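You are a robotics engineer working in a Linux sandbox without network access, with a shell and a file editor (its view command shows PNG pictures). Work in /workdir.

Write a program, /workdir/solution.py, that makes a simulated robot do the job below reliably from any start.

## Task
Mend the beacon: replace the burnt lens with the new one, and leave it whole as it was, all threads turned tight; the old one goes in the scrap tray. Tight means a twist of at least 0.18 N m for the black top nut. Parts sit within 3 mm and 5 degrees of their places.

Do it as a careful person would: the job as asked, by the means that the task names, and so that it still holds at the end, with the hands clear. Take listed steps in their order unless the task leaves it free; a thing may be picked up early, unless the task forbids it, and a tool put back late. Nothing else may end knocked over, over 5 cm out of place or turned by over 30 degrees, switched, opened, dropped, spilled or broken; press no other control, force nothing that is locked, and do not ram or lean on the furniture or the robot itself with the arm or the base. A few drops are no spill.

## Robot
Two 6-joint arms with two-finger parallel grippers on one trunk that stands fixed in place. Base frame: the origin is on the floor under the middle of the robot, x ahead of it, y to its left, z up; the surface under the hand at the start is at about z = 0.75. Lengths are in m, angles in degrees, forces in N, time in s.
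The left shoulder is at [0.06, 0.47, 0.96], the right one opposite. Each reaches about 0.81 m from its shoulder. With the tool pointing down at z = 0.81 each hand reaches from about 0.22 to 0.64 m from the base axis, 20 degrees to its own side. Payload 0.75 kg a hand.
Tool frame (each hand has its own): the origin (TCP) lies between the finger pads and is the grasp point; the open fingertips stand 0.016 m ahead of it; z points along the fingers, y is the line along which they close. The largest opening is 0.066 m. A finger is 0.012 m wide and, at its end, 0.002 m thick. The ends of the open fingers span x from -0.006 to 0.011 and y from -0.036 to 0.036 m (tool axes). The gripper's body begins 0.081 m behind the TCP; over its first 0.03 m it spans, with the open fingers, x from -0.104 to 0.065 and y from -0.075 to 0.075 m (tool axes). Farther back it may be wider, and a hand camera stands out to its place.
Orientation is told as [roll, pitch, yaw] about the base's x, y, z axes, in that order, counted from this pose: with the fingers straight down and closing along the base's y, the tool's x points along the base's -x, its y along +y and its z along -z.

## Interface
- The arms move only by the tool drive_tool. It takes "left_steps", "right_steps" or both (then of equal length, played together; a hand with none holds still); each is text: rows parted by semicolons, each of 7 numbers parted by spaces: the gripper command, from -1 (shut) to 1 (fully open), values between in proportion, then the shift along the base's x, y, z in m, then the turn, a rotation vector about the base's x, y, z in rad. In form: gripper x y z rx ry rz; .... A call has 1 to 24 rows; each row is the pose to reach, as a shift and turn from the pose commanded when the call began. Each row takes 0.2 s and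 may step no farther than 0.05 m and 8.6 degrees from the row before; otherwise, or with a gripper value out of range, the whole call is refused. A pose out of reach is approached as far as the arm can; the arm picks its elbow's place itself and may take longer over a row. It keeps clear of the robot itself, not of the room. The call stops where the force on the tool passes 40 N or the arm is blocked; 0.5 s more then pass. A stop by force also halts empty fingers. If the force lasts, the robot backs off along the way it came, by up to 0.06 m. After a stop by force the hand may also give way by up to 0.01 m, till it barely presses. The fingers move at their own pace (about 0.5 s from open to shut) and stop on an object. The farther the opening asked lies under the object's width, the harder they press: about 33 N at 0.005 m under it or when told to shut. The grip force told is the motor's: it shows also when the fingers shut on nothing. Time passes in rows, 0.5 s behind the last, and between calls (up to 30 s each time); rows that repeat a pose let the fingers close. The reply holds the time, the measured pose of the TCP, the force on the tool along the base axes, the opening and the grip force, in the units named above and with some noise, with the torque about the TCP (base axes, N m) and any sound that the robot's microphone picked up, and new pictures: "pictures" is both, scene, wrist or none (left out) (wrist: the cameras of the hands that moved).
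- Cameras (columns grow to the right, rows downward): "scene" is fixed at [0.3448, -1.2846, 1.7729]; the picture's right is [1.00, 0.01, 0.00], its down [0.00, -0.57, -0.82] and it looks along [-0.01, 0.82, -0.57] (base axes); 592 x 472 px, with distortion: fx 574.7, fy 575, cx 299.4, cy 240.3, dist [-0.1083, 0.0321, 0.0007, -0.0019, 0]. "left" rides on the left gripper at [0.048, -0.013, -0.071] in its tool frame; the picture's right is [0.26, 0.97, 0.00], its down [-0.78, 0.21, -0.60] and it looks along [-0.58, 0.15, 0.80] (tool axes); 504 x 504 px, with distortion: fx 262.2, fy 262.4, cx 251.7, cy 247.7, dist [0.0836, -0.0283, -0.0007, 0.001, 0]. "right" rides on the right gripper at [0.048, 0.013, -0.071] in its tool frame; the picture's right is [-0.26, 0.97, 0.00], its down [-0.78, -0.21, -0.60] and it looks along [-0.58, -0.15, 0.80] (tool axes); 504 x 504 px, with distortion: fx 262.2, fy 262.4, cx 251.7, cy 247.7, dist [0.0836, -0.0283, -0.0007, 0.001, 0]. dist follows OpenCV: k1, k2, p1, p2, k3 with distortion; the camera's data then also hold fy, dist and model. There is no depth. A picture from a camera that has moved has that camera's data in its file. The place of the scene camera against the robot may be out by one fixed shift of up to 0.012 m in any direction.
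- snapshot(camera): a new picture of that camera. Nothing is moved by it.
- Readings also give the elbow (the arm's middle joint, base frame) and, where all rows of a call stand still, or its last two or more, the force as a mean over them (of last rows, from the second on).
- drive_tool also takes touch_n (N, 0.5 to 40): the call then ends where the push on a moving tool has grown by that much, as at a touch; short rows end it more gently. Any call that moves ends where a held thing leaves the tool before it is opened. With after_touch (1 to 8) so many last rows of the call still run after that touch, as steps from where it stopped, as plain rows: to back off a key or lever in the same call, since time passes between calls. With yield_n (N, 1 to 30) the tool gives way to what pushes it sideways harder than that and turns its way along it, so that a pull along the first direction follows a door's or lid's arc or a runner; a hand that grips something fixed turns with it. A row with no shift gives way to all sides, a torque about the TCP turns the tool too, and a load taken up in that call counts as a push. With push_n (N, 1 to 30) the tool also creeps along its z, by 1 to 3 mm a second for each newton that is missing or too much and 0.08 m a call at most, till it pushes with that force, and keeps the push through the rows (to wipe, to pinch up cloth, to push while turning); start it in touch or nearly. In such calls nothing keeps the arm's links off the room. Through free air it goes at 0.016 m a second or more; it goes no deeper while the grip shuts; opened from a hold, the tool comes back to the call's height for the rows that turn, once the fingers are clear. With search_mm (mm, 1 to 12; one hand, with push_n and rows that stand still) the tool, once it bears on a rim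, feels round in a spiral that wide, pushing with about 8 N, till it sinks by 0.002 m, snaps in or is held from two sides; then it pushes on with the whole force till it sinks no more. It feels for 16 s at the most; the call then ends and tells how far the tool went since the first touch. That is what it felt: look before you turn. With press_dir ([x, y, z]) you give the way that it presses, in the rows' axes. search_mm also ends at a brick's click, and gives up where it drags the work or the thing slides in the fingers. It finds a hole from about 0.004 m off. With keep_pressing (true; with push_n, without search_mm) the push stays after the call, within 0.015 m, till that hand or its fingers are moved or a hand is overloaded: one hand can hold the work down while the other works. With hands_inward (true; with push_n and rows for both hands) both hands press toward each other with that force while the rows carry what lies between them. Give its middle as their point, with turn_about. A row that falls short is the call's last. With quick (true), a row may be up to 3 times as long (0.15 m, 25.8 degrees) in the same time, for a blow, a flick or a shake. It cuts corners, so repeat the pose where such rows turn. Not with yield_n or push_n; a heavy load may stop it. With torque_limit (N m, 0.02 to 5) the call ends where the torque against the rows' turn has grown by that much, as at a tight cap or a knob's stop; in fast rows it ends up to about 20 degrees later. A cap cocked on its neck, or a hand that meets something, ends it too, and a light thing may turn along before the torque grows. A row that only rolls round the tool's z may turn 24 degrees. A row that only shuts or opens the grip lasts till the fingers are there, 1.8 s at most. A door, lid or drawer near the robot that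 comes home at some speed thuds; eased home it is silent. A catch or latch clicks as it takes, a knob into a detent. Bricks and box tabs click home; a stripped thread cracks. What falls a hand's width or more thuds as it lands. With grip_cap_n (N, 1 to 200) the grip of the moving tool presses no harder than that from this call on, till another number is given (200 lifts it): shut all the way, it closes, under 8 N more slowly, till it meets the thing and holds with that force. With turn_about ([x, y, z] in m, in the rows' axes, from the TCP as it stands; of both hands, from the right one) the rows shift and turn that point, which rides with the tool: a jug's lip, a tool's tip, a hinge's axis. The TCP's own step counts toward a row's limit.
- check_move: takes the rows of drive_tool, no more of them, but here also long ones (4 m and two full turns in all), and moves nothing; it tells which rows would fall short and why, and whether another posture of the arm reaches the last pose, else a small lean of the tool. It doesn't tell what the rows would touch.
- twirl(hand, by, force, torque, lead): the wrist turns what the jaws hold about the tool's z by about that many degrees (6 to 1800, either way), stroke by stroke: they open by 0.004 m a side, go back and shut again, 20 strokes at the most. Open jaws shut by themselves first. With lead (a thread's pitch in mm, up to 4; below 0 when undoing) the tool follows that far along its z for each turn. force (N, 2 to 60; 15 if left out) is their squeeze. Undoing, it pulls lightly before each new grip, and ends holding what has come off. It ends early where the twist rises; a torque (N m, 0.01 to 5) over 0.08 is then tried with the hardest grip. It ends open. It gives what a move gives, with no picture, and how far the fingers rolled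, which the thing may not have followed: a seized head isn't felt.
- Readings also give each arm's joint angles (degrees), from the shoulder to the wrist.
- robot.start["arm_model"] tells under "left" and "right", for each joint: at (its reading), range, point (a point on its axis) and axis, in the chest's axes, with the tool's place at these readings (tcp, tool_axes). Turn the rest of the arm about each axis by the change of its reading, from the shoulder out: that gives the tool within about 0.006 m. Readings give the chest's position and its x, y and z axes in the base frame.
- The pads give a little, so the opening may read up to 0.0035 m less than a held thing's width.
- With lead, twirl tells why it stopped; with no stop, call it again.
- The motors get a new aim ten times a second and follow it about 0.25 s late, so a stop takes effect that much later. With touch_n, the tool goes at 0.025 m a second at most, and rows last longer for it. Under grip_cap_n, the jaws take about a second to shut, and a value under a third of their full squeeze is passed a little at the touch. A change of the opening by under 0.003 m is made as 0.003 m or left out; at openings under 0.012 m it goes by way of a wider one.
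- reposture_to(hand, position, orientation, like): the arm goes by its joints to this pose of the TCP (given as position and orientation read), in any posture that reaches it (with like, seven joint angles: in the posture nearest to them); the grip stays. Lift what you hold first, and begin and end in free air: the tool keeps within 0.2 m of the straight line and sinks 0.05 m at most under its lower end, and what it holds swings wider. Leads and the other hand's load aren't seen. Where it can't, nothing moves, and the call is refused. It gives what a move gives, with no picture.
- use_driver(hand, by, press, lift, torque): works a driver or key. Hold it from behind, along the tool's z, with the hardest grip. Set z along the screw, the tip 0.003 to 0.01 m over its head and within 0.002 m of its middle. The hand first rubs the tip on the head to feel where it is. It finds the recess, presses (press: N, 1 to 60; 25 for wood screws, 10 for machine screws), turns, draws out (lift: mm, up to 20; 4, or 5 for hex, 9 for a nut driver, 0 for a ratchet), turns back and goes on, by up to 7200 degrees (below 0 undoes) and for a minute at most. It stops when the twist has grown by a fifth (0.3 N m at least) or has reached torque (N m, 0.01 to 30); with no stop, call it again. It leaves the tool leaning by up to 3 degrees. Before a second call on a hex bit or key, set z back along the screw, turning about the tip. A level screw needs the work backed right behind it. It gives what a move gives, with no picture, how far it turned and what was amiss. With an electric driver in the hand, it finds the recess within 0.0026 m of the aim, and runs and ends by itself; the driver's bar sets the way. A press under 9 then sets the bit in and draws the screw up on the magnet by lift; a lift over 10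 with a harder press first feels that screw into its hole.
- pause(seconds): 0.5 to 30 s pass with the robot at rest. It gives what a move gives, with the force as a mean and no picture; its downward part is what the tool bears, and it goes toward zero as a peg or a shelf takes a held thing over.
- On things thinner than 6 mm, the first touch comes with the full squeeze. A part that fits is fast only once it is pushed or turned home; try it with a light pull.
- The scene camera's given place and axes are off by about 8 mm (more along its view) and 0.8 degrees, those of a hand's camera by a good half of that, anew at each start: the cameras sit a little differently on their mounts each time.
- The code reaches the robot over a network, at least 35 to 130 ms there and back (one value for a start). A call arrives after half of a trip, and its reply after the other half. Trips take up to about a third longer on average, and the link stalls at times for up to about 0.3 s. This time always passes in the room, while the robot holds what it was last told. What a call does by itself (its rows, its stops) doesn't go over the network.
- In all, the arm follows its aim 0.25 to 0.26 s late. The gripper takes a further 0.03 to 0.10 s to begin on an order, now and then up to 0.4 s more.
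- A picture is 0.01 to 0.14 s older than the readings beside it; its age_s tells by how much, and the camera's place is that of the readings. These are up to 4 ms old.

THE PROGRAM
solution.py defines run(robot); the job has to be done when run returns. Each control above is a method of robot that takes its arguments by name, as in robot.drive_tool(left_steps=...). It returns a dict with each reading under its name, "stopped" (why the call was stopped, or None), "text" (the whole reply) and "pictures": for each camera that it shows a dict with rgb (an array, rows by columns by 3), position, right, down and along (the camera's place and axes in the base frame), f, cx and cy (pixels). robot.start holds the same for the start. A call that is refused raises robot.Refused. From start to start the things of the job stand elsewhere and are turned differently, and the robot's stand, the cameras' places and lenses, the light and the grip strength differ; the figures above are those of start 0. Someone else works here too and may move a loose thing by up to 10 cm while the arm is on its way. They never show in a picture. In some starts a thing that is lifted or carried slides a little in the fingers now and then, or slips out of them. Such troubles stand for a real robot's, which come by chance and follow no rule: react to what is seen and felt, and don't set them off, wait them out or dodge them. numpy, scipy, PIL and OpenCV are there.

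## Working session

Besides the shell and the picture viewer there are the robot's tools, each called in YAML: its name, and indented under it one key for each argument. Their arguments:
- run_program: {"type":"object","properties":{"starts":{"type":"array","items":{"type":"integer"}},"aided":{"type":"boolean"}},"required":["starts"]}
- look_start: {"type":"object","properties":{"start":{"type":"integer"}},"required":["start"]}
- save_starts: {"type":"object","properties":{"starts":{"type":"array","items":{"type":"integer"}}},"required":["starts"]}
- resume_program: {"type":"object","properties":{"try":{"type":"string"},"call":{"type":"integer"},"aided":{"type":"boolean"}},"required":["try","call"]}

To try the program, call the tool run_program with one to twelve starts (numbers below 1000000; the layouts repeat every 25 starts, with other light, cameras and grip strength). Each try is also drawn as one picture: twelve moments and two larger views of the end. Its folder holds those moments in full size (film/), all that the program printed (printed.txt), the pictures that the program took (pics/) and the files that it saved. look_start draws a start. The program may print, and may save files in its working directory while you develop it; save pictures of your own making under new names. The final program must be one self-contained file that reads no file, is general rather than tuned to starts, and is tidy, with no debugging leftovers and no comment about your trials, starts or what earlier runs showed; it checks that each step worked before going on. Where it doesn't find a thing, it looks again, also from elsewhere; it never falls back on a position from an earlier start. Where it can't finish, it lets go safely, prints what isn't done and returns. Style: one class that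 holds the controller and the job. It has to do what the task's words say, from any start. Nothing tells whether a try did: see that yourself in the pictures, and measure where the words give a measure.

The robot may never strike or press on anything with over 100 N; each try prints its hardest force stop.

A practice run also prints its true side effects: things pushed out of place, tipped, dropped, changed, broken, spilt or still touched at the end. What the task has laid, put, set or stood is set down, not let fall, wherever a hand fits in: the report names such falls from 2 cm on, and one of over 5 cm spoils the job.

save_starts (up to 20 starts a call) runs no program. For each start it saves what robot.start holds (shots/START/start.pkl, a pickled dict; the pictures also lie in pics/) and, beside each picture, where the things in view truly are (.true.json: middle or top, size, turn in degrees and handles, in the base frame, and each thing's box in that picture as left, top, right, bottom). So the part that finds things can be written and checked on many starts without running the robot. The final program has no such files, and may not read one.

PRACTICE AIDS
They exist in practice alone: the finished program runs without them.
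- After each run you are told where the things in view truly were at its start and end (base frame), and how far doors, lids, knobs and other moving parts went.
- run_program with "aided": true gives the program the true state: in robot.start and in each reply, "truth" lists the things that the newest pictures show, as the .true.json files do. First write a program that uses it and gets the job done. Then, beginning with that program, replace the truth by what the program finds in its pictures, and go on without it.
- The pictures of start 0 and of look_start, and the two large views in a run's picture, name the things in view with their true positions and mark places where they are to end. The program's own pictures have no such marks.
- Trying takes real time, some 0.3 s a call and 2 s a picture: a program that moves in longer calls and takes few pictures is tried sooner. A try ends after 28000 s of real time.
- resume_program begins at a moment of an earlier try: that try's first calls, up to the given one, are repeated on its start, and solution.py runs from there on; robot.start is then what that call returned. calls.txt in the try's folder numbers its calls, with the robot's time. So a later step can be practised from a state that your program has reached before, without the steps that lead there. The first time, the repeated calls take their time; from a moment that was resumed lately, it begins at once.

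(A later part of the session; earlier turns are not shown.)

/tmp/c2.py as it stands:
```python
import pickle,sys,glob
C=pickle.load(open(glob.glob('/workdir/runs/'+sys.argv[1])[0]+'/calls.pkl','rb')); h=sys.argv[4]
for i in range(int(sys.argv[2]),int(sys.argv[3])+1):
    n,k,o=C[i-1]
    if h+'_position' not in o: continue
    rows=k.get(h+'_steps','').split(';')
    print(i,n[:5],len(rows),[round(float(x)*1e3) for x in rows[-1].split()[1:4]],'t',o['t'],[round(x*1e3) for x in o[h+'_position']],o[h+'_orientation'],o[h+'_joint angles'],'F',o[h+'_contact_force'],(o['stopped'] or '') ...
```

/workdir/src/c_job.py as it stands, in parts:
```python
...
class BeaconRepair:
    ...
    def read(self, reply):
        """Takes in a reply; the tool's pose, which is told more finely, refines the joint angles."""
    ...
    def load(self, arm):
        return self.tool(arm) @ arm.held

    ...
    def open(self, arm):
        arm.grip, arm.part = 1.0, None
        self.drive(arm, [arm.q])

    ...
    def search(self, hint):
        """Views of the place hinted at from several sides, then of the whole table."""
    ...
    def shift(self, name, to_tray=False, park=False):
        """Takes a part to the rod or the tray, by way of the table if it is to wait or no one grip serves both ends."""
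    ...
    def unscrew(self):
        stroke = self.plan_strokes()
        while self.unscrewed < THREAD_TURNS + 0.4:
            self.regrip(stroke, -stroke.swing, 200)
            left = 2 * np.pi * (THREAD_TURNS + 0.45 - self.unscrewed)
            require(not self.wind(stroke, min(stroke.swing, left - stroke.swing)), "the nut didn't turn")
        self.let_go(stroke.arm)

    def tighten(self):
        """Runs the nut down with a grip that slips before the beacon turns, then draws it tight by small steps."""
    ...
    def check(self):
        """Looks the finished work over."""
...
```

```bash
cd /workdir && python3 /tmp/c2.py 031_start273 428 440 left | cut -c1-230; echo; python3 /tmp/c2.py 031_start273 454 466 left | cut -c1-230; grep -n "tighten" runs/031_start273/dev.txt; sed -n 1,60p src/a_geometry.py
```

```text
428 drive 1 [0, 0, 0] t 611.0 [484, 125, 935] [-0.1, 0.1, -177.3] [39.2, 42.3, 0.0, 49.0, -0.1, 88.6, -138.2] F [-1.2, 0.5, -0.2] 
429 drive 14 [0, 0, 0] t 614.5 [484, 126, 933] [-0.1, 0.1, 92.9] [39.0, 42.3, 0.0, 49.4, 0.1, 88.1, 131.8] F [0.4, -1.3, -0.1] 
431 drive 1 [-5, -4, 8] t 615.3 [483, 126, 931] [-0.1, 0.3, 93.0] [39.1, 41.8, 0.0, 50.7, 0.2, 87.3, 132.0] F [5.4, -3.7, 0.3] 
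432 drive 2 [1, -1, 5] t 616.3 [482, 125, 936] [-0.1, 0.4, 93.0] [39.2, 41.8, 0.0, 49.7, 0.3, 88.1, 132.1] F [2.7, -2.0, -0.9] 
433 drive 1 [1, 1, 0] t 617.0 [483, 124, 936] [-0.3, 0.5, 93.0] [39.2, 41.8, 0.0, 49.7, 0.2, 87.9, 132.1] F [2.3, -1.5, -0.1] 
434 drive 1 [0, 1, 0] t 617.8 [484, 126, 936] [-0.6, 0.2, 92.9] [39.2, 41.8, 0.0, 49.7, -0.3, 87.9, 132.1] F [3.5, -2.3, 0.0] 
435 drive 1 [-1, -1, 0] t 618.5 [483, 126, 938] [-0.5, 0.2, 92.9] [39.2, 41.6, 0.0, 49.8, -0.1, 88.1, 132.1] F [-0.4, -0.8, -0.7] 
436 drive 3 [0, 0, 0] t 621.3 [484, 126, 939] [-0.5, 0.3, 93.0] [39.1, 41.6, 0.0, 49.6, -0.1, 88.3, 132.0] F [3.2, -2.8, -0.8] 
437 drive 14 [0, 0, 0] t 624.7 [479, 123, 939] [0.3, 0.1, -177.4] [39.6, 41.6, 0.0, 49.7, 0.1, 88.4, -137.9] F [-1.9, 1.2, -0.3] 
438 drive 1 [0, 0, 0] t 625.6 [479, 122, 939] [0.3, 0.2, -178.0] [39.6, 41.5, 0.0, 49.7, 0.1, 88.4, -138.5] F [1.0, -0.7, -1.6] 
439 drive 14 [0, 0, 0] t 629.0 [481, 122, 942] [-0.5, 0.4, 92.4] [39.6, 41.5, 0.0, 49.2, 0.0, 88.6, 131.9] F [1.8, -1.5, -0.3] 

454 drive 1 [-2, 1, -1] t 647.4 [480, 123, 934] [-0.4, 0.5, 92.5] [39.4, 41.4, 0.0, 50.8, 0.2, 87.2, 131.9] F [3.9, -3.1, 0.3] 
455 drive 1 [-1, 0, 0] t 648.1 [479, 124, 934] [0.0, 0.5, 92.5] [39.5, 41.3, 0.0, 51.0, 0.4, 87.3, 131.9] F [0.3, -1.7, 0.0] 
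456 drive 1 [1, 0, 0] t 648.9 [480, 123, 934] [-0.3, 0.7, 92.5] [39.5, 41.3, 0.0, 51.1, 0.3, 86.9, 131.9] F [3.9, -2.3, 0.2] 
457 drive 1 [0, 1, 0] t 649.7 [480, 124, 934] [-0.2, 0.3, 92.5] [39.5, 41.2, 0.0, 51.1, 0.1, 87.3, 131.9] F [0.9, -0.8, -1.4] 
458 drive 1 [0, -1, 0] t 650.6 [479, 124, 935] [-0.2, 0.3, 92.4] [39.5, 41.2, 0.0, 51.0, 0.1, 87.4, 131.9] F [-0.8, 1.3, -1.5] 
459 drive 1 [1, 0, 0] t 651.4 [481, 123, 934] [-0.7, 0.6, 92.4] [39.5, 41.2, 0.0, 51.2, 0.0, 86.6, 131.9] F [4.2, -4.0, 0.0] 
460 drive 1 [-1, 0, 0] t 652.2 [479, 124, 934] [-0.2, 0.1, 92.4] [39.6, 41.2, 0.0, 51.2, 0.0, 87.4, 131.9] F [0.3, 0.5, -1.2] 
461 drive 3 [0, 0, 0] t 655.0 [480, 124, 935] [-0.5, 0.3, 92.4] [39.5, 41.1, 0.0, 51.3, -0.1, 87.0, 131.9] F [4.7, -3.3, 0.2] 
462 drive 14 [0, 0, 0] t 658.3 [474, 120, 934] [0.3, -0.1, -177.6] [40.1, 41.0, 0.0, 51.5, 0.3, 87.3, -137.6] F [-1.8, 0.4, -0.9] 
463 drive 1 [0, 0, 0] t 659.3 [476, 120, 934] [0.4, 0.3, -178.2] [40.1, 41.0, 0.0, 51.5, 0.1, 87.0, -138.2] F [3.3, -2.9, -0.5] 
464 drive 14 [0, 0, 0] t 662.6 [476, 120, 936] [-0.6, 0.5, 92.2] [40.0, 40.9, 0.0, 51.4, 0.1, 86.9, 132.2] F [3.7, -2.5, -0.4] 
466 drive 2 [-1, 2, -18] t 663.7 [475, 121, 930] [-0.2, 0.3, 92.0] [40.0, 41.0, 0.0, 52.5, 0.1, 86.2, 132.0] F [-1.1, 1.2, 0.2] 
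423: 409   583  tighten()
"""Replaces the burnt lens of a stack beacon with the new one.

The hand cameras find the things by their colours and measure them by their edges. The arms' own errors are learnt
from the same pictures. Every part is then moved by one routine that picks the hand, the grip and the way.
"""
import itertools
from collections import Counter
from types import SimpleNamespace

import cv2
import numpy as np
from scipy import ndimage
from scipy.spatial.transform import Rotation

HANDS = ("left", "right")
JOINTS = [0, 1, 3, 4, 5, 6]
UP = np.array([0.0, 0.0, 1.0])
TOOL_DOWN = np.diag([-1.0, 1.0, -1.0])
OPEN, PAD, GAZE = 0.066, np.array([0.002, 0.0, 0.009]), np.array([-0.3, 0.0, 0.95])
DEAD_BAND, SOFTNESS = np.radians([[0.30, 0.07, 0.51, 0.09, 0.11, 0.34], [0, 1.5, 1.5, 3.5, 2.8, 0]])
HEADINGS, LEANS = np.arange(16) * np.pi / 8, np.radians([0, 10, 20, 35, 50, -15, -30])
RIGHTING_LEANS = np.radians([70, 90, 110, 125, 140, 180, -160, -130, -110, -90, -70, -55, -40])
HOVER, CLEAR, LADEN_REACH, BARRED = 0.055, 0.188, 0.455, 100.0

TABLE, PLATFORM_FRONT, PLATFORM_TOP, CELL = 0.75, 0.165, 0.92, 0.005
LAMP_BACK, LAMP_LOW, HOOK_BACK, HOOK_LOW, SHELF_BACK, SHELF_GAP = 0.35, 1.02, 0.18, 1.09, 0.26, 0.04
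MAP_X, MAP_Y = np.arange(0.15, 0.8, CELL), np.arange(-0.65, 0.6, CELL)
CELLS = np.array(list(itertools.product(MAP_X, MAP_Y, [TABLE])))
LOOKOUTS = (0.24, 0.05, -0.4), (0.35, 0.0, 0.5), (0.55, 0.05, -0.5), (0.5, 0.25, 0.0), (0.33, 0.25, -0.8)

PLATE_HALF, PLATE_LOW, PLATE_TOP, FLANGE_R, SOCKET_TOP = 0.055, 0.002, 0.012, 0.030, 0.036
LENS_R, BAND, HOLE_R, ROD_R, ROD_TOP = 0.025, 0.003, 0.0037, 0.003, 0.166
NUT_R, NECK_R, NECK_H, PITCH, THREAD_TURNS = 0.0135, 0.009, 0.011, 0.001, 6.3
TRAY_HALF, TRAY_FLOOR, DISH_FLARE = 0.06, 0.004, 0.38
HEIGHT = {"green": 0.032, "burnt": 0.032, "new": 0.032, "red": 0.032, "sounder": 0.024, "nut": 0.022,
          "tray": 0.028, "dish": 0.042, "beacon": 0.1}
RADIUS = {**dict.fromkeys(HEIGHT, LENS_R), "nut": NUT_R, "tray": TRAY_HALF, "dish": 0.074}
GRIP_HEIGHT = {**dict.fromkeys(HEIGHT, 0.020), "sounder": 0.0145, "nut": 0.016, "beacon": 0.141}
TITLE = {name: name + " lens" * (name in ("green", "burnt", "new", "red")) for name in HEIGHT}
BROKEN, MENDED = (["green", lens, "red", "sounder", "nut"] for lens in ("burnt", "new"))

WOOD, GREEN, RED, ORANGE, BROWN, WHITE, GREY, BLACK, PLAIN = range(9)
PAINT = {"green": GREEN, "burnt": BROWN, "new": ORANGE, "red": RED, "sounder": WHITE, "nut": BLACK,
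         "tray": RED, "dish": PLAIN, "beacon": GREEN}
DARK, BRIGHT, COOL, PALE, REDDER, ANY = range(6)


# ---- rigid motions; most of these also take arrays of poses

def pose(rotation=np.eye(3), position=(0, 0, 0)):
    out = np.zeros(np.broadcast_shapes(np.shape(rotation)[:-2], np.shape(position)[:-1]) + (4, 4))
    out[..., :3, :3], out[..., :3, 3], out[..., 3, 3] = rotation, position, 1
    return out


def turn(vector):
    return Rotation.from_rotvec(np.reshape(vector, (-1, 3))).as_matrix().reshape(np.shape(vector) + (3,))


def yawed(angle):
```

```bash
cd /workdir && awk '/tighten\(\)/{f=1} f' runs/031_start273/dev.txt | cut -c1-190 | grep -v "look(\|learn\|sight_b" | head -110; cat dev/trace.py | head -80
```

```text
 409   583  tighten()
 410   584   travel(left, [458 160 989] h-39 l6) -> None miss [0.1 2.0 0.7 0.1 0.2 0.2]
 411   584   . pic 411 beacon score 0.94 share 1.00 like 0.96 moved [ 0.7  0.2 -0.2 -0.1 -0.3  0.2]
 412   586   travel(left, [485 127 937] h-39 l0) -> None miss [-0.6 -0.5  0.9 -0.1 -0.0  0.1]
 412   586   plan_strokes() ->  left swing 135 lean 0
 413   588   wind(, 2.3562) -> None turns 6.30 tcp-B [  0.6  -0.2 186.9] w 65.9 Fz -0.1 M -0.04
 414   588   . pic 414 beacon score 0.90 share 0.98 like 0.60 moved [-2.3  0.9 -0.2  0.1  0.3  0.3]
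 416   590   reach(left, [484 128 937] h96 l0, 0.0050) -> None miss [-0.5  0.3  1.9 -0.0  0.1 -0.1]
 417   591   aim(left, [0.0 0.0 9.0], [484.5 128.2 912.2]) -> None tcp-B [ -0.2   0.1 185.5] w 65.9 Fz -0.4 M 0.04
 418   594   shut(left, nut, 18) -> True tcp-B [  0.3   3.1 186.2] w 25.8 Fz -0.1 M 0.00
 420   598   wind(, -2.3562, push_n=3, press_dir=[..]) -> None turns 5.55 tcp-B [ -3.0  -1.4 184.4] w 25.8 Fz 0.6 M 0.01
 422   602   wind(, 2.3562) -> None turns 5.55 tcp-B [ -1.9  -2.0 184.3] w 65.8 Fz -0.7 M -0.02
 423   602   . pic 423 beacon score 0.87 share 0.99 like 0.60 moved [ 0.5 -0.2  0.1 -0.1  0.1 -0.1]
 424   603   reach(left, [485 128 936] h96 l0, 0.0050) -> None miss [ 0.3  0.5  0.2 -0.0 -0.1  0.1]
 425   604   aim(left, [0.0 0.0 9.0], [485.0 128.0 911.4]) -> None tcp-B [ -0.2  -0.4 186.4] w 65.8 Fz -0.1 M 0.08
 426   607   shut(left, nut, 18) -> True tcp-B [  0.6   0.6 186.5] w 25.8 Fz 3.3 M -0.02
 427   610   wind(, -2.3562, 0.3600, torque_limit=0.2000) -> None turns 4.80 tcp-B [ -0.9  -1.0 185.9] w 25.8 Fz 2.1 M 0.07
 429   614   wind(, 2.3562) -> None turns 4.80 tcp-B [  1.0   0.4 183.7] w 65.8 Fz -0.1 M -0.03
 430   614   . pic 430 beacon score 0.86 share 0.97 like 0.60 moved [-0.3  0.1 -0.2 -0.0  0.1  0.0]
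 432   616   reach(left, [485 128 936] h97 l0, 0.0050) -> None miss [ 0.9  0.9 -1.5 -0.0 -0.1 -0.1]
 435   618   aim(left, [0.0 0.0 9.0], [485.0 128.1 910.7]) -> None tcp-B [ -0.0   0.3 188.9] w 65.8 Fz -0.7 M 0.05
 436   621   shut(left, nut, 18) -> True tcp-B [  0.5   0.6 190.1] w 25.8 Fz -0.8 M 0.04
 437   625   wind(, -2.3562, 0.3600, torque_limit=0.2000) -> None turns 4.05 tcp-B [ -4.1  -3.0 189.7] w 25.8 Fz -0.3 M 0.07
 439   629   wind(, 2.3562) -> None turns 4.05 tcp-B [ -2.5  -3.3 192.8] w 65.8 Fz -0.3 M -0.03
 440   629   . pic 440 beacon score 0.94 share 0.98 like 0.60 moved [-2.4 -2.1 -0.1 -0.0  0.2 -4.2]
 441   630   reach(left, [483 127 935] h96 l0, 0.0050) -> None miss [-1.1  1.1 -1.2  0.2  0.4  0.2]
 447   635   aim(left, [0.0 0.0 9.0], [483.2 127.0 909.9]) -> None tcp-B [  0.5  -0.4 181.5] w 65.8 Fz 1.3 M -0.04
 448   638   shut(left, nut, 18) -> True tcp-B [  0.1  -0.5 179.5] w 25.8 Fz -0.4 M -0.01
 449   641   wind(, -2.3562, 0.3600, torque_limit=0.2000) -> None turns 3.30 tcp-B [ -1.1  -1.6 178.7] w 25.8 Fz 1.6 M 0.03
 451   645   wind(, 2.3562) -> None turns 3.30 tcp-B [ -1.6  -1.0 176.9] w 65.8 Fz -0.9 M -0.06
 452   645   . pic 452 beacon score 0.90 share 0.97 like 0.60 moved [-1.2 -1.0  0.1 -0.0  0.2 -1.0]
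 454   647   reach(left, [482 127 934] h96 l0, 0.0050) -> None miss [-0.8  0.2 -1.4  0.1  0.3 -0.0]
 460   652   aim(left, [0.0 0.0 9.0], [482.4 126.5 909.2]) -> None tcp-B [ -1.0   0.6 185.7] w 65.8 Fz -1.2 M 0.02
 461   655   shut(left, nut, 18) -> True tcp-B [ -0.1   0.5 186.4] w 25.8 Fz 0.2 M 0.00
 462   658   wind(, -2.3562, 0.3600, torque_limit=0.2000) -> None turns 2.55 tcp-B [ -5.5  -3.3 185.7] w 25.8 Fz -0.9 M 0.07
 464   663   wind(, 2.3562) -> None turns 2.55 tcp-B [ -3.3  -3.8 187.2] w 65.8 Fz -0.4 M -0.01
 465   663   . pic 465 beacon score 0.94 share 0.98 like 0.60 moved [-3.0 -3.2  0.4  0.0  0.0 -4.0]
 468   665   reach(left, [480 125 933] h96 l0, 0.0050) -> None miss [-0.6  0.2 -1.3  0.3  0.2 -0.1]
 470   667   aim(left, [0.0 0.0 9.0], [479.5 125.1 908.4]) -> None tcp-B [ -0.0  -0.1 185.7] w 65.8 Fz -1.1 M 0.02
 471   670   shut(left, nut, 18) -> True tcp-B [ -0.6  -0.4 187.8] w 25.8 Fz -0.1 M 0.04
 472   673   wind(, -2.3562, 0.3600, torque_limit=0.2000) -> None turns 1.80 tcp-B [ -2.0  -1.7 187.6] w 25.8 Fz 0.0 M 0.05
 474   677   wind(, 2.3562) -> None turns 1.80 tcp-B [ -0.7  -2.7 188.1] w 65.8 Fz -0.4 M -0.04
 475   677   . pic 475 beacon score 0.91 share 0.98 like 0.60 moved [-1.2 -1.0 -0.1 -0.0  0.2 -1.2]
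 476   678   reach(left, [479 125 933] h96 l0, 0.0050) -> None miss [ 0.9  0.7  1.0 -0.2 -0.1  0.3]
 482   683   aim(left, [0.0 0.0 9.0], [478.7 124.6 907.7]) -> None tcp-B [  0.4   0.4 177.0] w 65.8 Fz -0.7 M -0.05
 483   686   shut(left, nut, 18) -> True tcp-B [ -0.3  -0.2 177.2] w 25.8 Fz 2.6 M 0.00
 484   689   wind(, -2.3562, 0.3600, torque_limit=0.2000) -> None turns 1.06 tcp-B [ -1.8  -1.3 176.2] w 25.8 Fz 2.5 M 0.04
 486   693   wind(, 2.3562) -> None turns 1.06 tcp-B [ -1.0  -0.8 175.9] w 65.8 Fz -0.4 M -0.02
 487   693   . pic 487 beacon score 0.87 share 0.96 like 0.60 moved [-1.3 -0.7  0.6  0.1  0.2 -0.8]
 490   696   reach(left, [478 124 932] h96 l0, 0.0050) -> None miss [ 0.4  1.2 -0.9  0.0  0.2  0.5]
 493   698   aim(left, [0.0 0.0 9.0], [477.9 124.3 906.9]) -> None tcp-B [  0.2   0.0 179.5] w 65.8 Fz 1.8 M -0.03
 494   701   shut(left, nut, 18) -> True tcp-B [ -0.2   0.0 177.6] w 25.9 Fz 0.5 M -0.01
 495   706   wind(, -2.3562, 0.2000, torque_limit=0.2000) -> None turns 0.31 tcp-B [ -1.5  -1.2 176.8] w 25.9 Fz 4.0 M 0.09
 497   711   wind(, 2.3562) -> None turns 0.31 tcp-B [  1.0   1.4 175.3] w 65.9 Fz 0.3 M -0.02
 498   711   . pic 498 beacon score 0.85 share 0.96 like 0.60 moved [-0.1 -0.3  0.2  0.0  0.0 -0.7]
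 501   714   reach(left, [478 124 931] h96 l0, 0.0050) -> None miss [ 0.5 -0.9  0.2  0.1  0.2  0.0]
 507   718   aim(left, [0.0 0.0 9.0], [477.8 124.0 906.2]) -> None tcp-B [ -0.0   0.3 183.8] w 65.9 Fz -0.5 M 0.03
 508   721   shut(left, nut, 18) -> True tcp-B [ -0.6  -1.2 183.9] w 25.9 Fz 0.2 M 0.00
 509   724      > {'torque_limit': 0.2} stopped in row 5 (left hand): the torque grew by the amount asked; the commanded pose is now the measured one
 510   724   wind(, -2.3562, 0.2000, torque_limit=0.2000) -> stopped in row 5 (left hand): the torque grew by the amount asked; the commanded pose is now the measured one turns 0.18 tcp-B [ 
 512   727   wind(, 0.4000) -> None turns 0.18 tcp-B [  0.4  -0.9 183.6] w 65.8 Fz -0.5 M 0.02
 513   727   . pic 513 beacon score 0.91 share 0.98 like 0.60 moved [ 1.0 -0.2  0.1  0.1 -0.2 -0.1]
 514   728   reach(left, [478 124 931] h-15 l0, 0.0050) -> None miss [-0.1  0.3  0.5  0.0 -0.1  0.5]
 514   728   aim(left, [0.0 0.0 9.0], [478.0 123.5 906.0]) -> None tcp-B [  0.1  -0.3 180.6] w 65.8 Fz -0.7 M 0.02
 515   729   shut(left, nut, 200) -> True tcp-B [ -0.0  -0.6 180.7] w 25.8 Fz 0.4 M 0.01
 516   730   wind(, 0.3085) -> None turns 0.17 tcp-B [ -0.0  -0.6 180.6] w 25.8 Fz 2.7 M 0.41
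 517   731   wind(, 0.2352) -> None turns 0.16 tcp-B [ -0.0  -0.6 180.5] w 25.8 Fz 2.4 M 0.40
 520   734  check()
 521   740   travel(left, [401 198 988] h-40 l26) -> None miss [ 0.1  1.0 -1.1  0.2  0.1 -0.2]
 522   740   . pic 522 beacon score 0.90 share 1.00 like 0.84 moved [ 1.5 -0.3  1.1 -0.1 -0.3 -0.3]
 522   740   . pic 522 nut score 0.97 share 1.00 like 0.98 moved [ 0.8 -1.1 -0.7 -0.1 -0.4 -0.0]
 522   740   is_on_rod(pic522, nut, 0.0050) -> True 
 523   743   travel(left, [ 210  330 1070] h-57 l6) -> None miss [ 1.9 -1.0 -0.5  0.3  0.1  0.5]
 524   746   travel(right, [ 347 -205  914] h45 l14) -> None miss [ 1.6 -2.4  0.3  0.2 -0.3  0.1]
 525   746   . pic 525 tray score 1.00 share 0.94 like 0.75 moved [ 3.0  0.2 -3.8 -0.5 -0.3 -0.1]
 525   746   . pic 525 burnt score 1.00 share 1.00 like 0.97 moved [-0.3 -0.1 -0.5  0.5  0.5  0.0]
 525   746  leave()
 526   750   travel(right, [ 210 -330 1070] h57 l6) -> None miss [ 1.2 -0.9 -1.2 -0.2  0.4  0.2]
 526   750  END mishaps {"the burnt lens isn't where it was": 1} corner [295.0 400.0] [] cpu 35


# ======== development harness
import pickle, os, sys, traceback, time as _time
np.set_printoptions(suppress=True, precision=1, linewidth=220, floatmode='fixed')
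LOG = open('dev.txt', 'w')
TN = {'beacon': 'beacon base', 'new': 'new lens', 'red': 'red lens', 'burnt': 'burnt lens', 'sounder': 'white sounder', 'nut': 'black top nut', 'tray': 'scrap tray', 'green': 'green lens'}
class Rec:
    def __init__(s, robot): s.r = robot; s.start = robot.start; s.Refused = robot.Refused; s.n = 0; s.t = 0; s.truth = {}; s.depth = 0; s.calls = []
    def __getattr__(s, name):
        if name.startswith('__'): raise AttributeError(name)
        def f(**k):
            s.n += 1
            try: o = getattr(s.r, name)(**k)
            except s.Refused as e:
                log('REFUSED', e, str(k)[:600], ' | previous:', str(s.calls[-1][:2])[-500:], s.calls[-1][2]['text'][:900]); raise
            s.t = o.get('t', s.t); s.calls.append((name, k, {a: b for a, b in o.items() if a != 'pictures'}))
            for t in o.get('truth', []): s.truth[t['name']] = t
            extra = [l for l in o['text'].split('\n') if not l.startswith(('left', 'right', 'chest', 't:', 'taken', 'truth'))]
            if extra: log('   >', {a: b for a, b in k.items() if 'steps' not in a and a not in ('position', 'orientation', 'like')}, ' '.join(extra)[:260])
            return o
        return f
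def log(*a): print('%4d %5.0f' % (REC.n, REC.t), ' ' * REC.depth, *a, file=LOG, flush=True)
def mm(x): return np.asarray(x) * ([1e3] * 3 + [57.3] * 3)[:len(x)]
def overlay(view, k=2):
    im = cv2.resize((255 * (view.image.clip(0, 255) / 255.) ** .75).astype(np.uint8), None, fx=k, fy=k, interpolation=cv2.INTER_CUBIC)
    for f in getattr(view, 'fits', []):
        if f is None or not hasattr(f, 'edges'): continue
        for a, g in zip(to_pixels(view, apply(f.T, f.edges[:, :3])), f.good):
            cv2.circle(im, tuple(np.round((a + .5) * k - .5).astype(int)), 1, (0, 255, 255) if g else (255, 0, 255), -1)
    os.makedirs('ov', exist_ok=True); cv2.imwrite(f'ov/{view.n}.jpg', im[..., ::-1], [1, 80])
_measure, _detect, _make_view, INDET = measure, detect, make_view, []
def make_view(p):
    v = _make_view(p); v.n = REC.n; v.fits = []; return v
def measure(view, name, *a, **k):
    f = _measure(view, name, *a, **k)
    if not INDET:
        view.fits.append(f); overlay(view); log('. pic', view.n, name, 'score %.2f share %.2f like %.2f' % (f.score, f.share, likeness(view, name, a[0], f.T[None])[0]), 'moved', mm(gap(inverse(a[1]) @ f.T, np.eye(4))))
    return f
def detect(view, name, *a, **k):
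    INDET.append(1); f = _detect(view, name, *a, **k); INDET.pop()
    if f: view.fits.append(f); overlay(view); log('. pic', view.n, 'detect', name, 'merit %.2f score %.2f' % (f.merit, f.score), mm(middle_of(name, inverse(a[1]) @ f.T)), 'tilt %.0f' % np.degrees(np.arccos((inverse(a[1]) @ f.T)[2, 2].clip(-1, 1))))
    return f
def short(x):
    if isinstance(x, SimpleNamespace): return getattr(x, 'hand', '') or ('pic%d' % x.n if hasattr(x, 'n') else '')
    if isinstance(x, np.ndarray):
        if x.shape == (4, 4): return '%s h%.0f l%.0f' % (mm(x[:3, 3]).round().astype(int), np.degrees(np.arctan2(-x[0, 1], x[1, 1])), np.degrees(np.arccos(abs(x[2, 2]).clip(0, 1))))
        return str(mm(x)) if x.shape == (3,) else '[]'
    if isinstance(x, (list, tuple)): return '[..]'
    return '%.4f' % x if isinstance(x, float) else str(x)
def armstate(j, a):
    s = 'tcp-B %s w %.1f Fz %.1f M %.2f' % (mm(j.tool(a)[:3, 3] - j.state[18:21]), a.width * 1e3, a.push, a.twist)
    if a.part: s += ' foot-B %s tilt %s' % (mm(j.load(a)[:3, 3] - j.state[18:21]), np.degrees(j.load(a)[:2, 2]))
    return s
def trace(name, before=False, after=None):
    f = getattr(BeaconRepair, name)
    def g(j, *a, **k):
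        head = '%s(%s)' % (name, ', '.join([short(x) for x in a] + ['%s=%s' % (p, short(q)) for p, q in k.items()]))
        if before: log(head)
        REC.depth += before; t0 = _time.process_time()
        try: r = f(j, *a, **k)
        except Exception as e:
            if not getattr(e, 'shown', 0): log('!!!', name, repr(e), '' if type(e) is RuntimeError else traceback.format_exc()); e.shown = 1
            raise
        finally: REC.depth -= before
        if after: log(name + ' ends' if before else head, '->', short(r), after(j, a, r))
        return r
    setattr(BeaconRepair, name, g)
def err_beacon(j, a, r):
    t = REC.truth.get('beacon base')
    return 'B %s yaw %.1f' % (mm(j.state[18:21]), np.degrees(j.state[21])) + (' true %s %s tilt %s' % (mm(np.array(t['centre']) - .083 * UP), t['yaw'], t['tilt']) if t else '')
def places(j, a, r): return ' '.join('%s%s %s true %s' % (n, '?' * (n in j.missing), mm(middle_of(n, p)), mm(REC.truth.get(TN[n], {}).get('centre', [0, 0, 0]))) for n, p in j.places.items())
arm0 = lambda j, a, r: armstate(j, a[0])
for n in 'shift pick thread carry_beacon unscrew tighten check find_beacon recover leave face_beacon'.split(): trace(n, True)
for n in 'survey find set_down'.split(): trace(n, True, places)
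trace('learn', False, err_beacon)
for n in 'lower aim shut rise'.split(): trace(n, False, arm0)
trace('reach', False, lambda j, a, r: 'miss %s' % mm(gap(a[1], j.tool(a[0]))))
trace('travel', False, lambda j, a, r: 'miss %s' % mm(gap(a[1], j.tool(a[0]))))
trace('wind', False, lambda j, a, r: 'turns %.2f ' % j.unscrewed + armstate(j, a[0].arm))
```

```bash
cd /workdir && sed -n 81,140p dev/trace.py; cat dev/mode_full.py; sed -n 60,151p src/a_geometry.py | grep -n -A14 "def chain"; ls -la runs/031_start273/job.pkl
```

```text
trace('plan_strokes', False, lambda j, a, r: '%s swing %.0f lean %.0f' % (r.arm.hand, np.degrees(r.swing), np.degrees(np.arccos(-r.held[2, 2]))))
for n in 'shows is_on_rod'.split(): trace(n, False, lambda j, a, r: '')
_sn = BeaconRepair.study_nut
def _quiet(j, m):
    INDET.append(1)
    try: return _sn(j, m)
    finally: INDET.pop()
BeaconRepair.study_nut = _quiet
trace('feel_for_rod', True, arm0); trace('put_aside', True)
trace('study_nut', True, lambda j, a, r: 'axis %s true %s' % (None if r is None else 100 * r[:3, 2], REC.truth.get(TN['nut'])))
def run(robot):
    global REC
    REC = Rec(robot); j = BeaconRepair(REC)
    try: MODE(j)
    except Exception: log(traceback.format_exc()); print('CRASH')
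    finally:
        pickle.dump(REC.calls, open('calls.pkl', 'wb')); pickle.dump({k: v for k, v in j.__dict__.items() if k != 'robot'}, open('job.pkl', 'wb'))
        log('END mishaps', dict(j.troubles), 'corner', mm(j.corner), j.undone(), 'cpu %.0f' % _time.process_time())
def MODE(j): j.run()
60:def chain(arm, q):
61-    """The tool's pose, the six joint axes and a point on each."""
62-    R, at, axes, points = np.eye(3), arm.shoulder + 0 * q[..., :3], [], []
63-    for i, (axis, link) in enumerate(zip(np.eye(3)[[2, 1, 1, 2, 1, 2]], arm.links)):
64-        R = R @ turn(q[..., i, None] * axis)
65-        axes.append(R @ axis)
66-        points.append(at)
67-        at = at + link * R[..., 2]
68-    return pose(R, at), np.stack(axes, -2), np.stack(points, -2)
69-
70-
71-def forward(arm, q):
72-    return chain(arm, q)[0]
73-
74-
-rw-r--r-- 1 agent agent 830777 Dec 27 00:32 runs/031_start273/job.pkl
```

```bash
cd /workdir && cat > /tmp/s4.py <<'E'
import sys,glob,pickle,numpy as np,re
# per stroke: beacon turn (as seen) against the radial force reading before it
rows=[]
for d in sorted(sum([glob.glob(f'/workdir/runs/{a}*') for a in sys.argv[1:]],[])):
    try: C=pickle.load(open(d+'/calls.pkl','rb')); L=open(d+'/dev.txt').read().split('\n')
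    except Exception: continue
    y=None; pend=None; phase=None; tot={'u':0,'t':0}; sw=''
    for l in L:
        if 'unscrew()' in l: phase='u'; y=None
        if 'tighten()' in l: phase='t'; y=None
        if 'shift(' in l or 'check(' in l: phase=None
        if not phase: continue
        if 'plan_strokes' in l: hand='left' if 'left' in l else 'right'; sw=l.split('->')[1].strip()
        m=re.search(r'shut\(.*nut, (\d+)',l)
        if m: pend=(int(l[:4]),int(m.group(1)))
        m=re.search(r'learn.* yaw (\S+)',l)
        if m:
            a=float(m.group(1))
            if y is not None and pend:
                o=C[pend[0]-1][2]; s=np.array([.06,.47 if hand=='left' else -.47]); r=np.array(o[hand+'_position'][:2])-s; R=np.linalg.norm(r); r/=R
                F=np.array(o[hand+'_contact_force'][:2]); dy=(a-y+45)%90-45; tot[phase]+=dy
                rows.append((phase=='t',pend[1],F@r,dy,R,hand=='left','lean 0' in sw))
            y=a; pend=None
    print(d[14:],sw,'R %.2f'%R,'unscrew %+.0f tighten %+.0f'%(tot['u'],tot['t']),end=' | ')
print()
X=np.array(rows,float)
for ph in (0,1):
  for left in (1,0):
    for lo,hi in ((-20,-3),(-3,-1),(-1,1),(1,3),(3,20)):
        k=(X[:,0]==ph)&(X[:,2]>=lo)&(X[:,2]<hi)&((X[:,1]==18)|(ph==0))&(X[:,5]==left)
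        if k.sum(): print('tighten' if ph else 'unscrew','left' if left else 'right',lo,hi,k.sum(),'mean %.2f sd %.2f min %.1f max %.1f'%(X[k,3].mean(),X[k,3].std(),X[k,3].min(),X[k,3].max()))
E
python3 /tmp/s4.py 024 025 026 028 029 031
```

```text
024_start0 right swing 63 lean 20 R 0.59 unscrew +0 tighten -0 | 024_start1  R 0.59 unscrew +0 tighten +0 | 024_start10 left swing 135 lean 0 R 0.43 unscrew -1 tighten -1 | 024_start12 left swing 135 lean 0 R 0.44 unscrew -1 tighten -8 | 024_start14 left swing 135 lean 0 R 0.40 unscrew +0 tighten -2 | 024_start15 left swing 135 lean 0 R 0.40 unscrew +2 tighten +0 | 024_start18 left swing 135 lean 0 R 0.49 unscrew +1 tighten -2 | 024_start22 left swing 135 lean 0 R 0.45 unscrew +1 tighten -3 | 024_start23 left swing 135 lean 0 R 0.55 unscrew +3 tighten +0 | 024_start3 left swing 135 lean 0 R 0.51 unscrew +0 tighten +0 | 024_start5 left swing 72 lean 12 R 0.57 unscrew +2 tighten +1 | 024_start7 right swing 72 lean 20 R 0.59 unscrew -0 tighten +0 | 025_start1 left swing 135 lean 0 R 0.52 unscrew +3 tighten -3 | 025_start11 left swing 135 lean 0 R 0.39 unscrew +0 tighten -3 | 025_start13 left swing 135 lean 0 R 0.52 unscrew +1 tighten -7 | 025_start14 left swing 135 lean 0 R 0.40 unscrew +0 tighten -6 | 025_start15 left swing 135 lean 0 R 0.40 unscrew +3 tighten +0 | 025_start16 right swing 135 lean 0 R 0.55 unscrew +3 tighten +2 | 025_start18 left swing 135 lean 0 R 0.50 unscrew +0 tighten -0 | 025_start23 left swing 135 lean 0 R 0.54 unscrew +1 tighten -27 | 025_start3 left swing 135 lean 0 R 0.50 unscrew -0 tighten -2 | 025_start4 left swing 135 lean 0 R 0.55 unscrew +1 tighten -3 | 025_start6 right swing 135 lean 0 R 0.46 unscrew -1 tighten -24 | 025_start8 right swing 135 lean 0 R 0.45 unscrew -2 tighten -4 | 026_start15 left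 swing 135 lean 0 R 0.40 unscrew +2 tighten -7 | 026_start17 right swing 135 lean 0 R 0.51 unscrew -1 tighten -1 | 026_start19 left swing 135 lean 0 R 0.48 unscrew -9 tighten -6 | 026_start20 left swing 135 lean 0 R 0.53 unscrew -0 tighten -2 | 026_start21 left swing 135 lean 0 R 0.52 unscrew -1 tighten +0 | 026_start24 left swing 135 lean 0 R 0.50 unscrew +2 tighten +0 | 026_start25 right swing 63 lean 20 R 0.59 unscrew +4 tighten +2 | 026_start26 left swing 135 lean 0 R 0.53 unscrew +2 tighten +0 | 026_start27 left swing 135 lean 0 R 0.43 unscrew +0 tighten +0 | 026_start34 left swing 135 lean 0 R 0.43 unscrew +2 tighten -2 | 026_start35 left swing 135 lean 0 R 0.43 unscrew +0 tighten -3 | 026_start40 left swing 135 lean 0 R 0.41 unscrew -0 tighten -2 | 028_start202 left swing 135 lean 0 R 0.43 unscrew +0 tighten -7 | 028_start209 left swing 135 lean 0 R 0.43 unscrew +2 tighten -4 | 028_start210 left swing 135 lean 0 R 0.43 unscrew -0 tighten -3 | 029_start202 left swing 135 lean 0 R 0.43 unscrew -0 tighten -5 | 029_start210 left swing 135 lean 0 R 0.42 unscrew +0 tighten -7 | 029_start214 left swing 135 lean 0 R 0.40 unscrew +0 tighten -5 | 029_start215 left swing 135 lean 0 R 0.40 unscrew +4 tighten -5 | 029_start218 left swing 135 lean 0 R 0.49 unscrew +2 tighten -2 | 029_start222 left swing 135 lean 0 R 0.45 unscrew +1 tighten -4 | 029_start226 left swing 135 lean 0 R 0.52 unscrew +4 tighten -7 | 029_start235 left swing 135 lean 0 R 0.43 unscrew -0 tighten -6 | 029_start237 left swing 135 lean 0 R 0.44 unscrew +0 tighten -5 | 031_start263 left swing 135 lean 0 R 0.52 unscrew -0 tighten -12 | 031_start269 left swing 135 lean 0 R 0.48 unscrew +3 tighten -7 | 031_start271 left swing 135 lean 0 R 0.51 unscrew +4 tighten -7 | 031_start273 left swing 135 lean 0 R 0.54 unscrew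 -2 tighten -11 | 
unscrew left -20 -3 34 mean 0.08 sd 0.47 min -0.7 max 2.2
unscrew left -3 -1 56 mean 0.10 sd 0.31 min -0.4 max 1.5
unscrew left -1 1 125 mean 0.07 sd 0.38 min -1.3 max 1.8
unscrew left 1 3 96 mean 0.05 sd 0.67 min -4.4 max 2.1
unscrew left 3 20 49 mean 0.22 sd 0.96 min -3.3 max 3.1
unscrew right -20 -3 15 mean 0.13 sd 0.26 min -0.2 max 0.9
unscrew right -3 -1 8 mean 0.07 sd 0.35 min -0.5 max 0.8
unscrew right -1 1 20 mean 0.05 sd 0.27 min -0.3 max 0.8
unscrew right 1 3 23 mean 0.03 sd 0.54 min -1.7 max 1.7
unscrew right 3 20 14 mean -0.06 sd 0.27 min -0.7 max 0.3
tighten left -20 -3 31 mean -0.24 sd 0.63 min -3.2 max 0.2
tighten left -3 -1 73 mean -0.42 sd 1.14 min -6.9 max 1.3
tighten left -1 1 132 mean -0.42 sd 0.80 min -3.4 max 0.9
tighten left 1 3 89 mean -0.59 sd 1.12 min -4.0 max 1.0
tighten left 3 20 42 mean -0.93 sd 2.19 min -12.1 max 0.9
tighten right -20 -3 11 mean -0.02 sd 0.08 min -0.1 max 0.1
tighten right -3 -1 8 mean 0.05 sd 0.24 min -0.2 max 0.4
tighten right -1 1 28 mean -0.33 sd 0.93 min -3.9 max 0.3
tighten right 1 3 27 mean 0.13 sd 0.68 min -0.8 max 3.0
tighten right 3 20 15 mean 0.01 sd 0.20 min -0.3 max 0.4
```

```bash
cd /workdir && for r in 025_start23 025_start6; do echo == $r; awk '/tighten\(\)/{f=1} /check\(\)/{f=0} f' runs/$r/dev.txt | grep "wind(\|shut(\|learn" | grep -v "w 6[56]" | sed -e 's/stopped in row.*measured one/STOP/' -e 's/learn(pic[0-9]*, )//' | cut -c1-150 | tail -32; done
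```

```text
== 025_start23
 363   547    -> True B [485.2 130.7 749.9] yaw -10.5 true [485.0 127.0 750.0] -101.0 tilt 0
 373   557   shut(left, nut, 18) -> True tcp-B [  0.7   1.3 187.7] w 25.8 Fz -0.6 M 0.02
 375   561   wind(, -2.3562, push_n=3, press_dir=[..]) -> None turns 5.55 tcp-B [ -0.6  -1.0 186.1] w 25.8 Fz -2.7 M -0.06
 378   566    -> True B [485.4 130.9 749.9] yaw -10.6 true [485.0 127.0 750.0] -101.0 tilt 0
 382   571   shut(left, nut, 18) -> True tcp-B [  0.5   0.7 185.0] w 25.8 Fz -0.4 M 0.01
 383   574   wind(, -2.3562, torque_limit=0.2000) -> None turns 4.80 tcp-B [ -2.8  -2.0 184.2] w 25.8 Fz 0.4 M 0.05
 386   579    -> True B [483.7 130.3 749.9] yaw -12.5 true [483.0 125.0 750.0] -104.0 tilt 0
 387   582   shut(left, nut, 18) -> True tcp-B [  0.5   0.0 185.0] w 25.8 Fz -0.3 M -0.03
 388   585   wind(, -2.3562, torque_limit=0.2000) -> None turns 4.05 tcp-B [ -4.2  -3.2 184.3] w 25.8 Fz 0.1 M 0.07
 391   590    -> True B [480.7 129.1 749.9] yaw -16.0 true [479.0 124.0 750.0] -107.0 tilt 0
 394   594   shut(left, nut, 18) -> True tcp-B [  0.1  -0.5 189.6] w 25.8 Fz -0.2 M 0.01
 395   598   wind(, -2.3562, torque_limit=0.2000) -> None turns 3.30 tcp-B [ -0.5  -1.5 189.5] w 25.8 Fz -0.5 M 0.01
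 398   602    -> True B [480.5 129.2 749.9] yaw -16.4 true [479.0 124.0 750.0] -107.0 tilt 0
 406   611   shut(left, nut, 18) -> True tcp-B [  0.4   0.3 178.6] w 25.8 Fz 0.0 M -0.03
 407   614   wind(, -2.3562, torque_limit=0.2000) -> None turns 2.55 tcp-B [ -2.5  -2.1 177.7] w 25.8 Fz 6.0 M 0.09
 410   619    -> True B [479.0 128.8 749.9] yaw -17.9 true [477.0 123.0 750.0] -109.0 tilt 0
 416   626   shut(left, nut, 18) -> True tcp-B [ -0.4   1.9 189.4] w 25.8 Fz -0.9 M 0.04
 417   630   wind(, -2.3562, torque_limit=0.2000) -> None turns 1.80 tcp-B [ -7.1  -3.5 189.8] w 25.8 Fz -1.9 M 0.07
 420   634    -> True B [472.8 127.8 749.9] yaw -24.8 true [471.0 122.0 750.0] -116.0 tilt 0
 426   641   shut(left, nut, 18) -> True tcp-B [  0.4   0.7 182.8] w 25.8 Fz -0.6 M -0.07
 427   645   wind(, -2.3562, torque_limit=0.2000) -> None turns 1.05 tcp-B [ -2.0  -0.8 182.9] w 25.8 Fz -1.2 M 0.08
 430   649    -> True B [472.2 127.8 749.9] yaw -25.5 true [471.0 122.0 750.0] -117.0 tilt 0
 438   657   shut(left, nut, 18) -> True tcp-B [  0.8  -2.1 180.1] w 25.8 Fz -0.2 M -0.01
 439   661   wind(, -2.3562, torque_limit=0.2000) -> None turns 0.30 tcp-B [  1.4  -1.2 179.4] w 25.8 Fz 3.5 M 0.10
 442   665    -> True B [472.2 127.4 749.9] yaw -25.5 true [471.0 122.0 750.0] -117.0 tilt 0
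 450   674   shut(left, nut, 18) -> True tcp-B [  0.1   1.9 182.0] w 25.8 Fz 0.2 M -0.01
 452   677   wind(, -2.3562, torque_limit=0.2000) -> STOP turns 0.10 tcp-B [ -0.1   2.3 182.0] w 25.8 Fz 0.4 M -0.05
 455   679    -> True B [468.6 129.0 749.9] yaw -37.6 true [467.0 124.0 750.0] -129.0 tilt 0
 461   684   shut(left, nut, 200) -> True tcp-B [ -0.4  -0.9 187.4] w 25.8 Fz 0.5 M 0.12
 462   685   wind(, 0.3190) -> None turns 0.09 tcp-B [ -0.5  -0.8 187.4] w 25.8 Fz 0.7 M 0.28
 463   686   wind(, 0.2422) -> None turns 0.08 tcp-B [ -1.1  -0.3 187.4] w 25.8 Fz 1.5 M 0.41
 464   687   wind(, 0.1637) -> None turns 0.07 tcp-B [ -0.5  -0.4 187.4] w 25.8 Fz -0.2 M 0.41
== 025_start6
 417   666   shut(right, nut, 18) -> True tcp-B [ -0.9  -0.1 186.2] w 26.3 Fz 0.3 M -0.02
 418   670   wind(, -2.3562, torque_limit=0.2000) -> None turns 3.30 tcp-B [ -0.1  -0.8 185.5] w 26.3 Fz -0.4 M 0.06
 421   674    -> True B [265.6 -61.2 749.8] yaw 16.9 true [266.0 -65.0 750.0] -74.0 tilt 0
 422   677   shut(right, nut, 18) -> True tcp-B [  0.1   0.1 186.0] w 26.3 Fz -0.3 M -0.02
 423   680   wind(, -2.3562, torque_limit=0.2000) -> None turns 2.55 tcp-B [ -0.3   0.1 185.5] w 26.3 Fz 0.1 M 0.05
 426   685    -> True B [265.5 -61.6 749.8] yaw 16.6 true [266.0 -65.0 750.0] -74.0 tilt 0
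 434   693   shut(right, nut, 18) -> True tcp-B [  0.1  -0.1 183.5] w 26.3 Fz -0.3 M -0.03
 435   697   wind(, -2.3562, torque_limit=0.2000) -> None turns 1.80 tcp-B [  0.2  -0.1 183.1] w 26.3 Fz -0.2 M 0.05
 438   701    -> True B [265.6 -61.4 749.8] yaw 17.0 true [266.0 -65.0 750.0] -74.0 tilt 0
 445   708   shut(right, nut, 18) -> True tcp-B [ -0.8  -0.4 184.0] w 26.3 Fz -0.3 M -0.01
 446   712   wind(, -2.3562, torque_limit=0.2000) -> None turns 1.05 tcp-B [  0.3  -0.9 183.8] w 26.3 Fz -0.7 M 0.09
 449   716    -> True B [265.6 -61.4 749.8] yaw 16.7 true [266.0 -65.0 750.0] -74.0 tilt 0
 456   724   shut(right, nut, 18) -> True tcp-B [  0.4  -0.0 186.5] w 26.3 Fz 0.0 M -0.07
 457   727   wind(, -2.3562, torque_limit=0.2000) -> None turns 0.30 tcp-B [  2.1   0.7 185.8] w 26.3 Fz 0.0 M 0.14
 460   732    -> True B [267.4 -61.2 749.8] yaw 13.4 true [268.0 -65.0 750.0] -77.0 tilt 0
 463   736   shut(right, nut, 18) -> True tcp-B [ -0.9  -0.2 179.7] w 25.9 Fz 2.0 M 0.03
 465   739   wind(, -2.3562, torque_limit=0.2000) -> STOP turns 0.16 tcp-B [ -1.9   1.2 179.6] w 25.9 Fz -1.9 M 0.02
 468   741    -> True B [267.9 -61.2 749.8] yaw 12.7 true [269.0 -65.0 750.0] -77.0 tilt 0
 470   743   shut(right, nut, 200) -> True tcp-B [ -0.3   0.2 182.0] w 25.6 Fz -1.5 M -0.02
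 471   744   wind(, 0.3247) -> None turns 0.15 tcp-B [  2.4  -0.7 181.9] w 25.6 Fz -4.3 M 0.08
 472   745   wind(, 0.2322) -> None turns 0.13 tcp-B [  2.5  -0.7 181.8] w 25.6 Fz 1.2 M 0.33
 473   746   wind(, 0.1518) -> None turns 0.12 tcp-B [  2.3  -0.7 181.8] w 25.6 Fz -1.9 M 0.18
 474   746   wind(, 0.0646) -> None turns 0.11 tcp-B [  2.1  -0.7 181.8] w 25.6 Fz -1.2 M 0.24
 475   747   wind(, -0.0228) -> None turns 0.09 tcp-B [  1.9  -0.8 181.8] w 25.6 Fz -1.7 M 0.21
 476   748   wind(, -0.1120) -> None turns 0.08 tcp-B [  1.9  -0.6 181.8] w 25.6 Fz -1.8 M 0.27
 479   751    -> True B [270.0 -61.8 749.8] yaw -6.6 true [271.0 -66.0 750.0] -97.0 tilt 0
 483   756   shut(right, nut, 18) -> True tcp-B [ -0.0  -0.1 183.9] w 26.3 Fz -0.1 M 0.00
 485   758   wind(, -2.3562, torque_limit=0.2000) -> STOP turns 0.07 tcp-B [ -0.5  -0.1 184.0] w 25.9 Fz 0.7 M 0.04
 488   761    -> True B [270.3 -61.8 749.8] yaw -7.1 true [271.0 -66.0 750.0] -97.0 tilt 0
 490   763   shut(right, nut, 200) -> True tcp-B [ -0.4   0.8 181.6] w 25.9 Fz 5.3 M -0.06
 491   764   wind(, 0.3184) -> None turns 0.06 tcp-B [ -0.4   0.7 181.6] w 25.9 Fz 2.9 M 0.32
 492   765   wind(, 0.2449) -> None turns 0.04 tcp-B [ -0.3   0.7 181.6] w 25.9 Fz 5.2 M 0.36
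```

```bash
cd /workdir && tail -135 runs/030_start273/calls.txt | cut -c1-160 | awk 'NR%1==0' | head -12; ls runs/030_start273/pics | tail -30 | tr '\n' ' '; python3 - <<'E'
import pickle
C=pickle.load(open('/workdir/runs/031_start273/calls.pkl','rb'))
print([t for t in C[-3][2].get('truth',[]) if 'beacon' in t['name']]); print(C[436][2]['text'][:1500])
E
```

```text
337 501.5 s reposture_to
338 503.6 s drive_tool
339 505.2 s drive_tool
340 506.0 s reposture_to
341 506.7 s reposture_to
342 507.7 s drive_tool
343 509.6 s drive_tool
344 513.9 s drive_tool
345 513.9 s snapshot
346 515.0 s drive_tool
347 517.3 s drive_tool
348 518.5 s drive_tool
406_left.json 406_left.png 411_left.json 411_left.png 422_left.json 422_left.png 425_left.json 425_left.png 436_left.json 436_left.png 444_left.json 444_left.png 453_left.json 453_left.png 463_left.json 463_left.png 471_left.json 471_left.png 481_left.json 481_left.png 490_left.json 490_left.png 497_left.json 497_left.png 509_left.json 509_left.png 517_left.json 517_left.png 520_right.json 520_right.png [{'name': 'beacon base', 'centre': [0.473, 0.12, 0.833], 'size': [0.11, 0.11, 0.166], 'yaw': -116.0, 'tilt': 0, 'foot_top_z': [0.75, 0.916]}]
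t: 624.7
left_position: [0.4791, 0.1226, 0.9386]
left_orientation: [0.3, 0.1, -177.4]
left_contact_force: [-1.9, 1.2, -0.3]
left_torque: [-0.05, 0.08, 0.07]
left_width: 0.0258
left_finger_force: 16.0
left_joint angles: [39.6, 41.6, 0.0, 49.7, 0.1, 88.4, -137.9]
left_elbow: [0.2481, 0.315, 1.145]
right_position: [0.2076, -0.3322, 1.0727]
right_orientation: [0.8, -5.7, 56.5]
right_contact_force: [-0.7, -1.0, -0.1]
right_torque: [0.01, 0.01, -0.01]
right_width: 0.0654
right_finger_force: 0.0
right_joint angles: [40.8, -33.4, 0.0, 118.0, 2.3, 90.1, -15.7]
right_elbow: [-0.0271, -0.545, 1.2429]
left joints allow a turn about the tool's z of: [30.0, -310.0]
chest position: [0.0002, 0.0, 0.96]
chest axes: [[1.0, 0.0, 0.0], [0.0, 1.0, -0.0001], [0.0, 0.0001, 1.0]]
```

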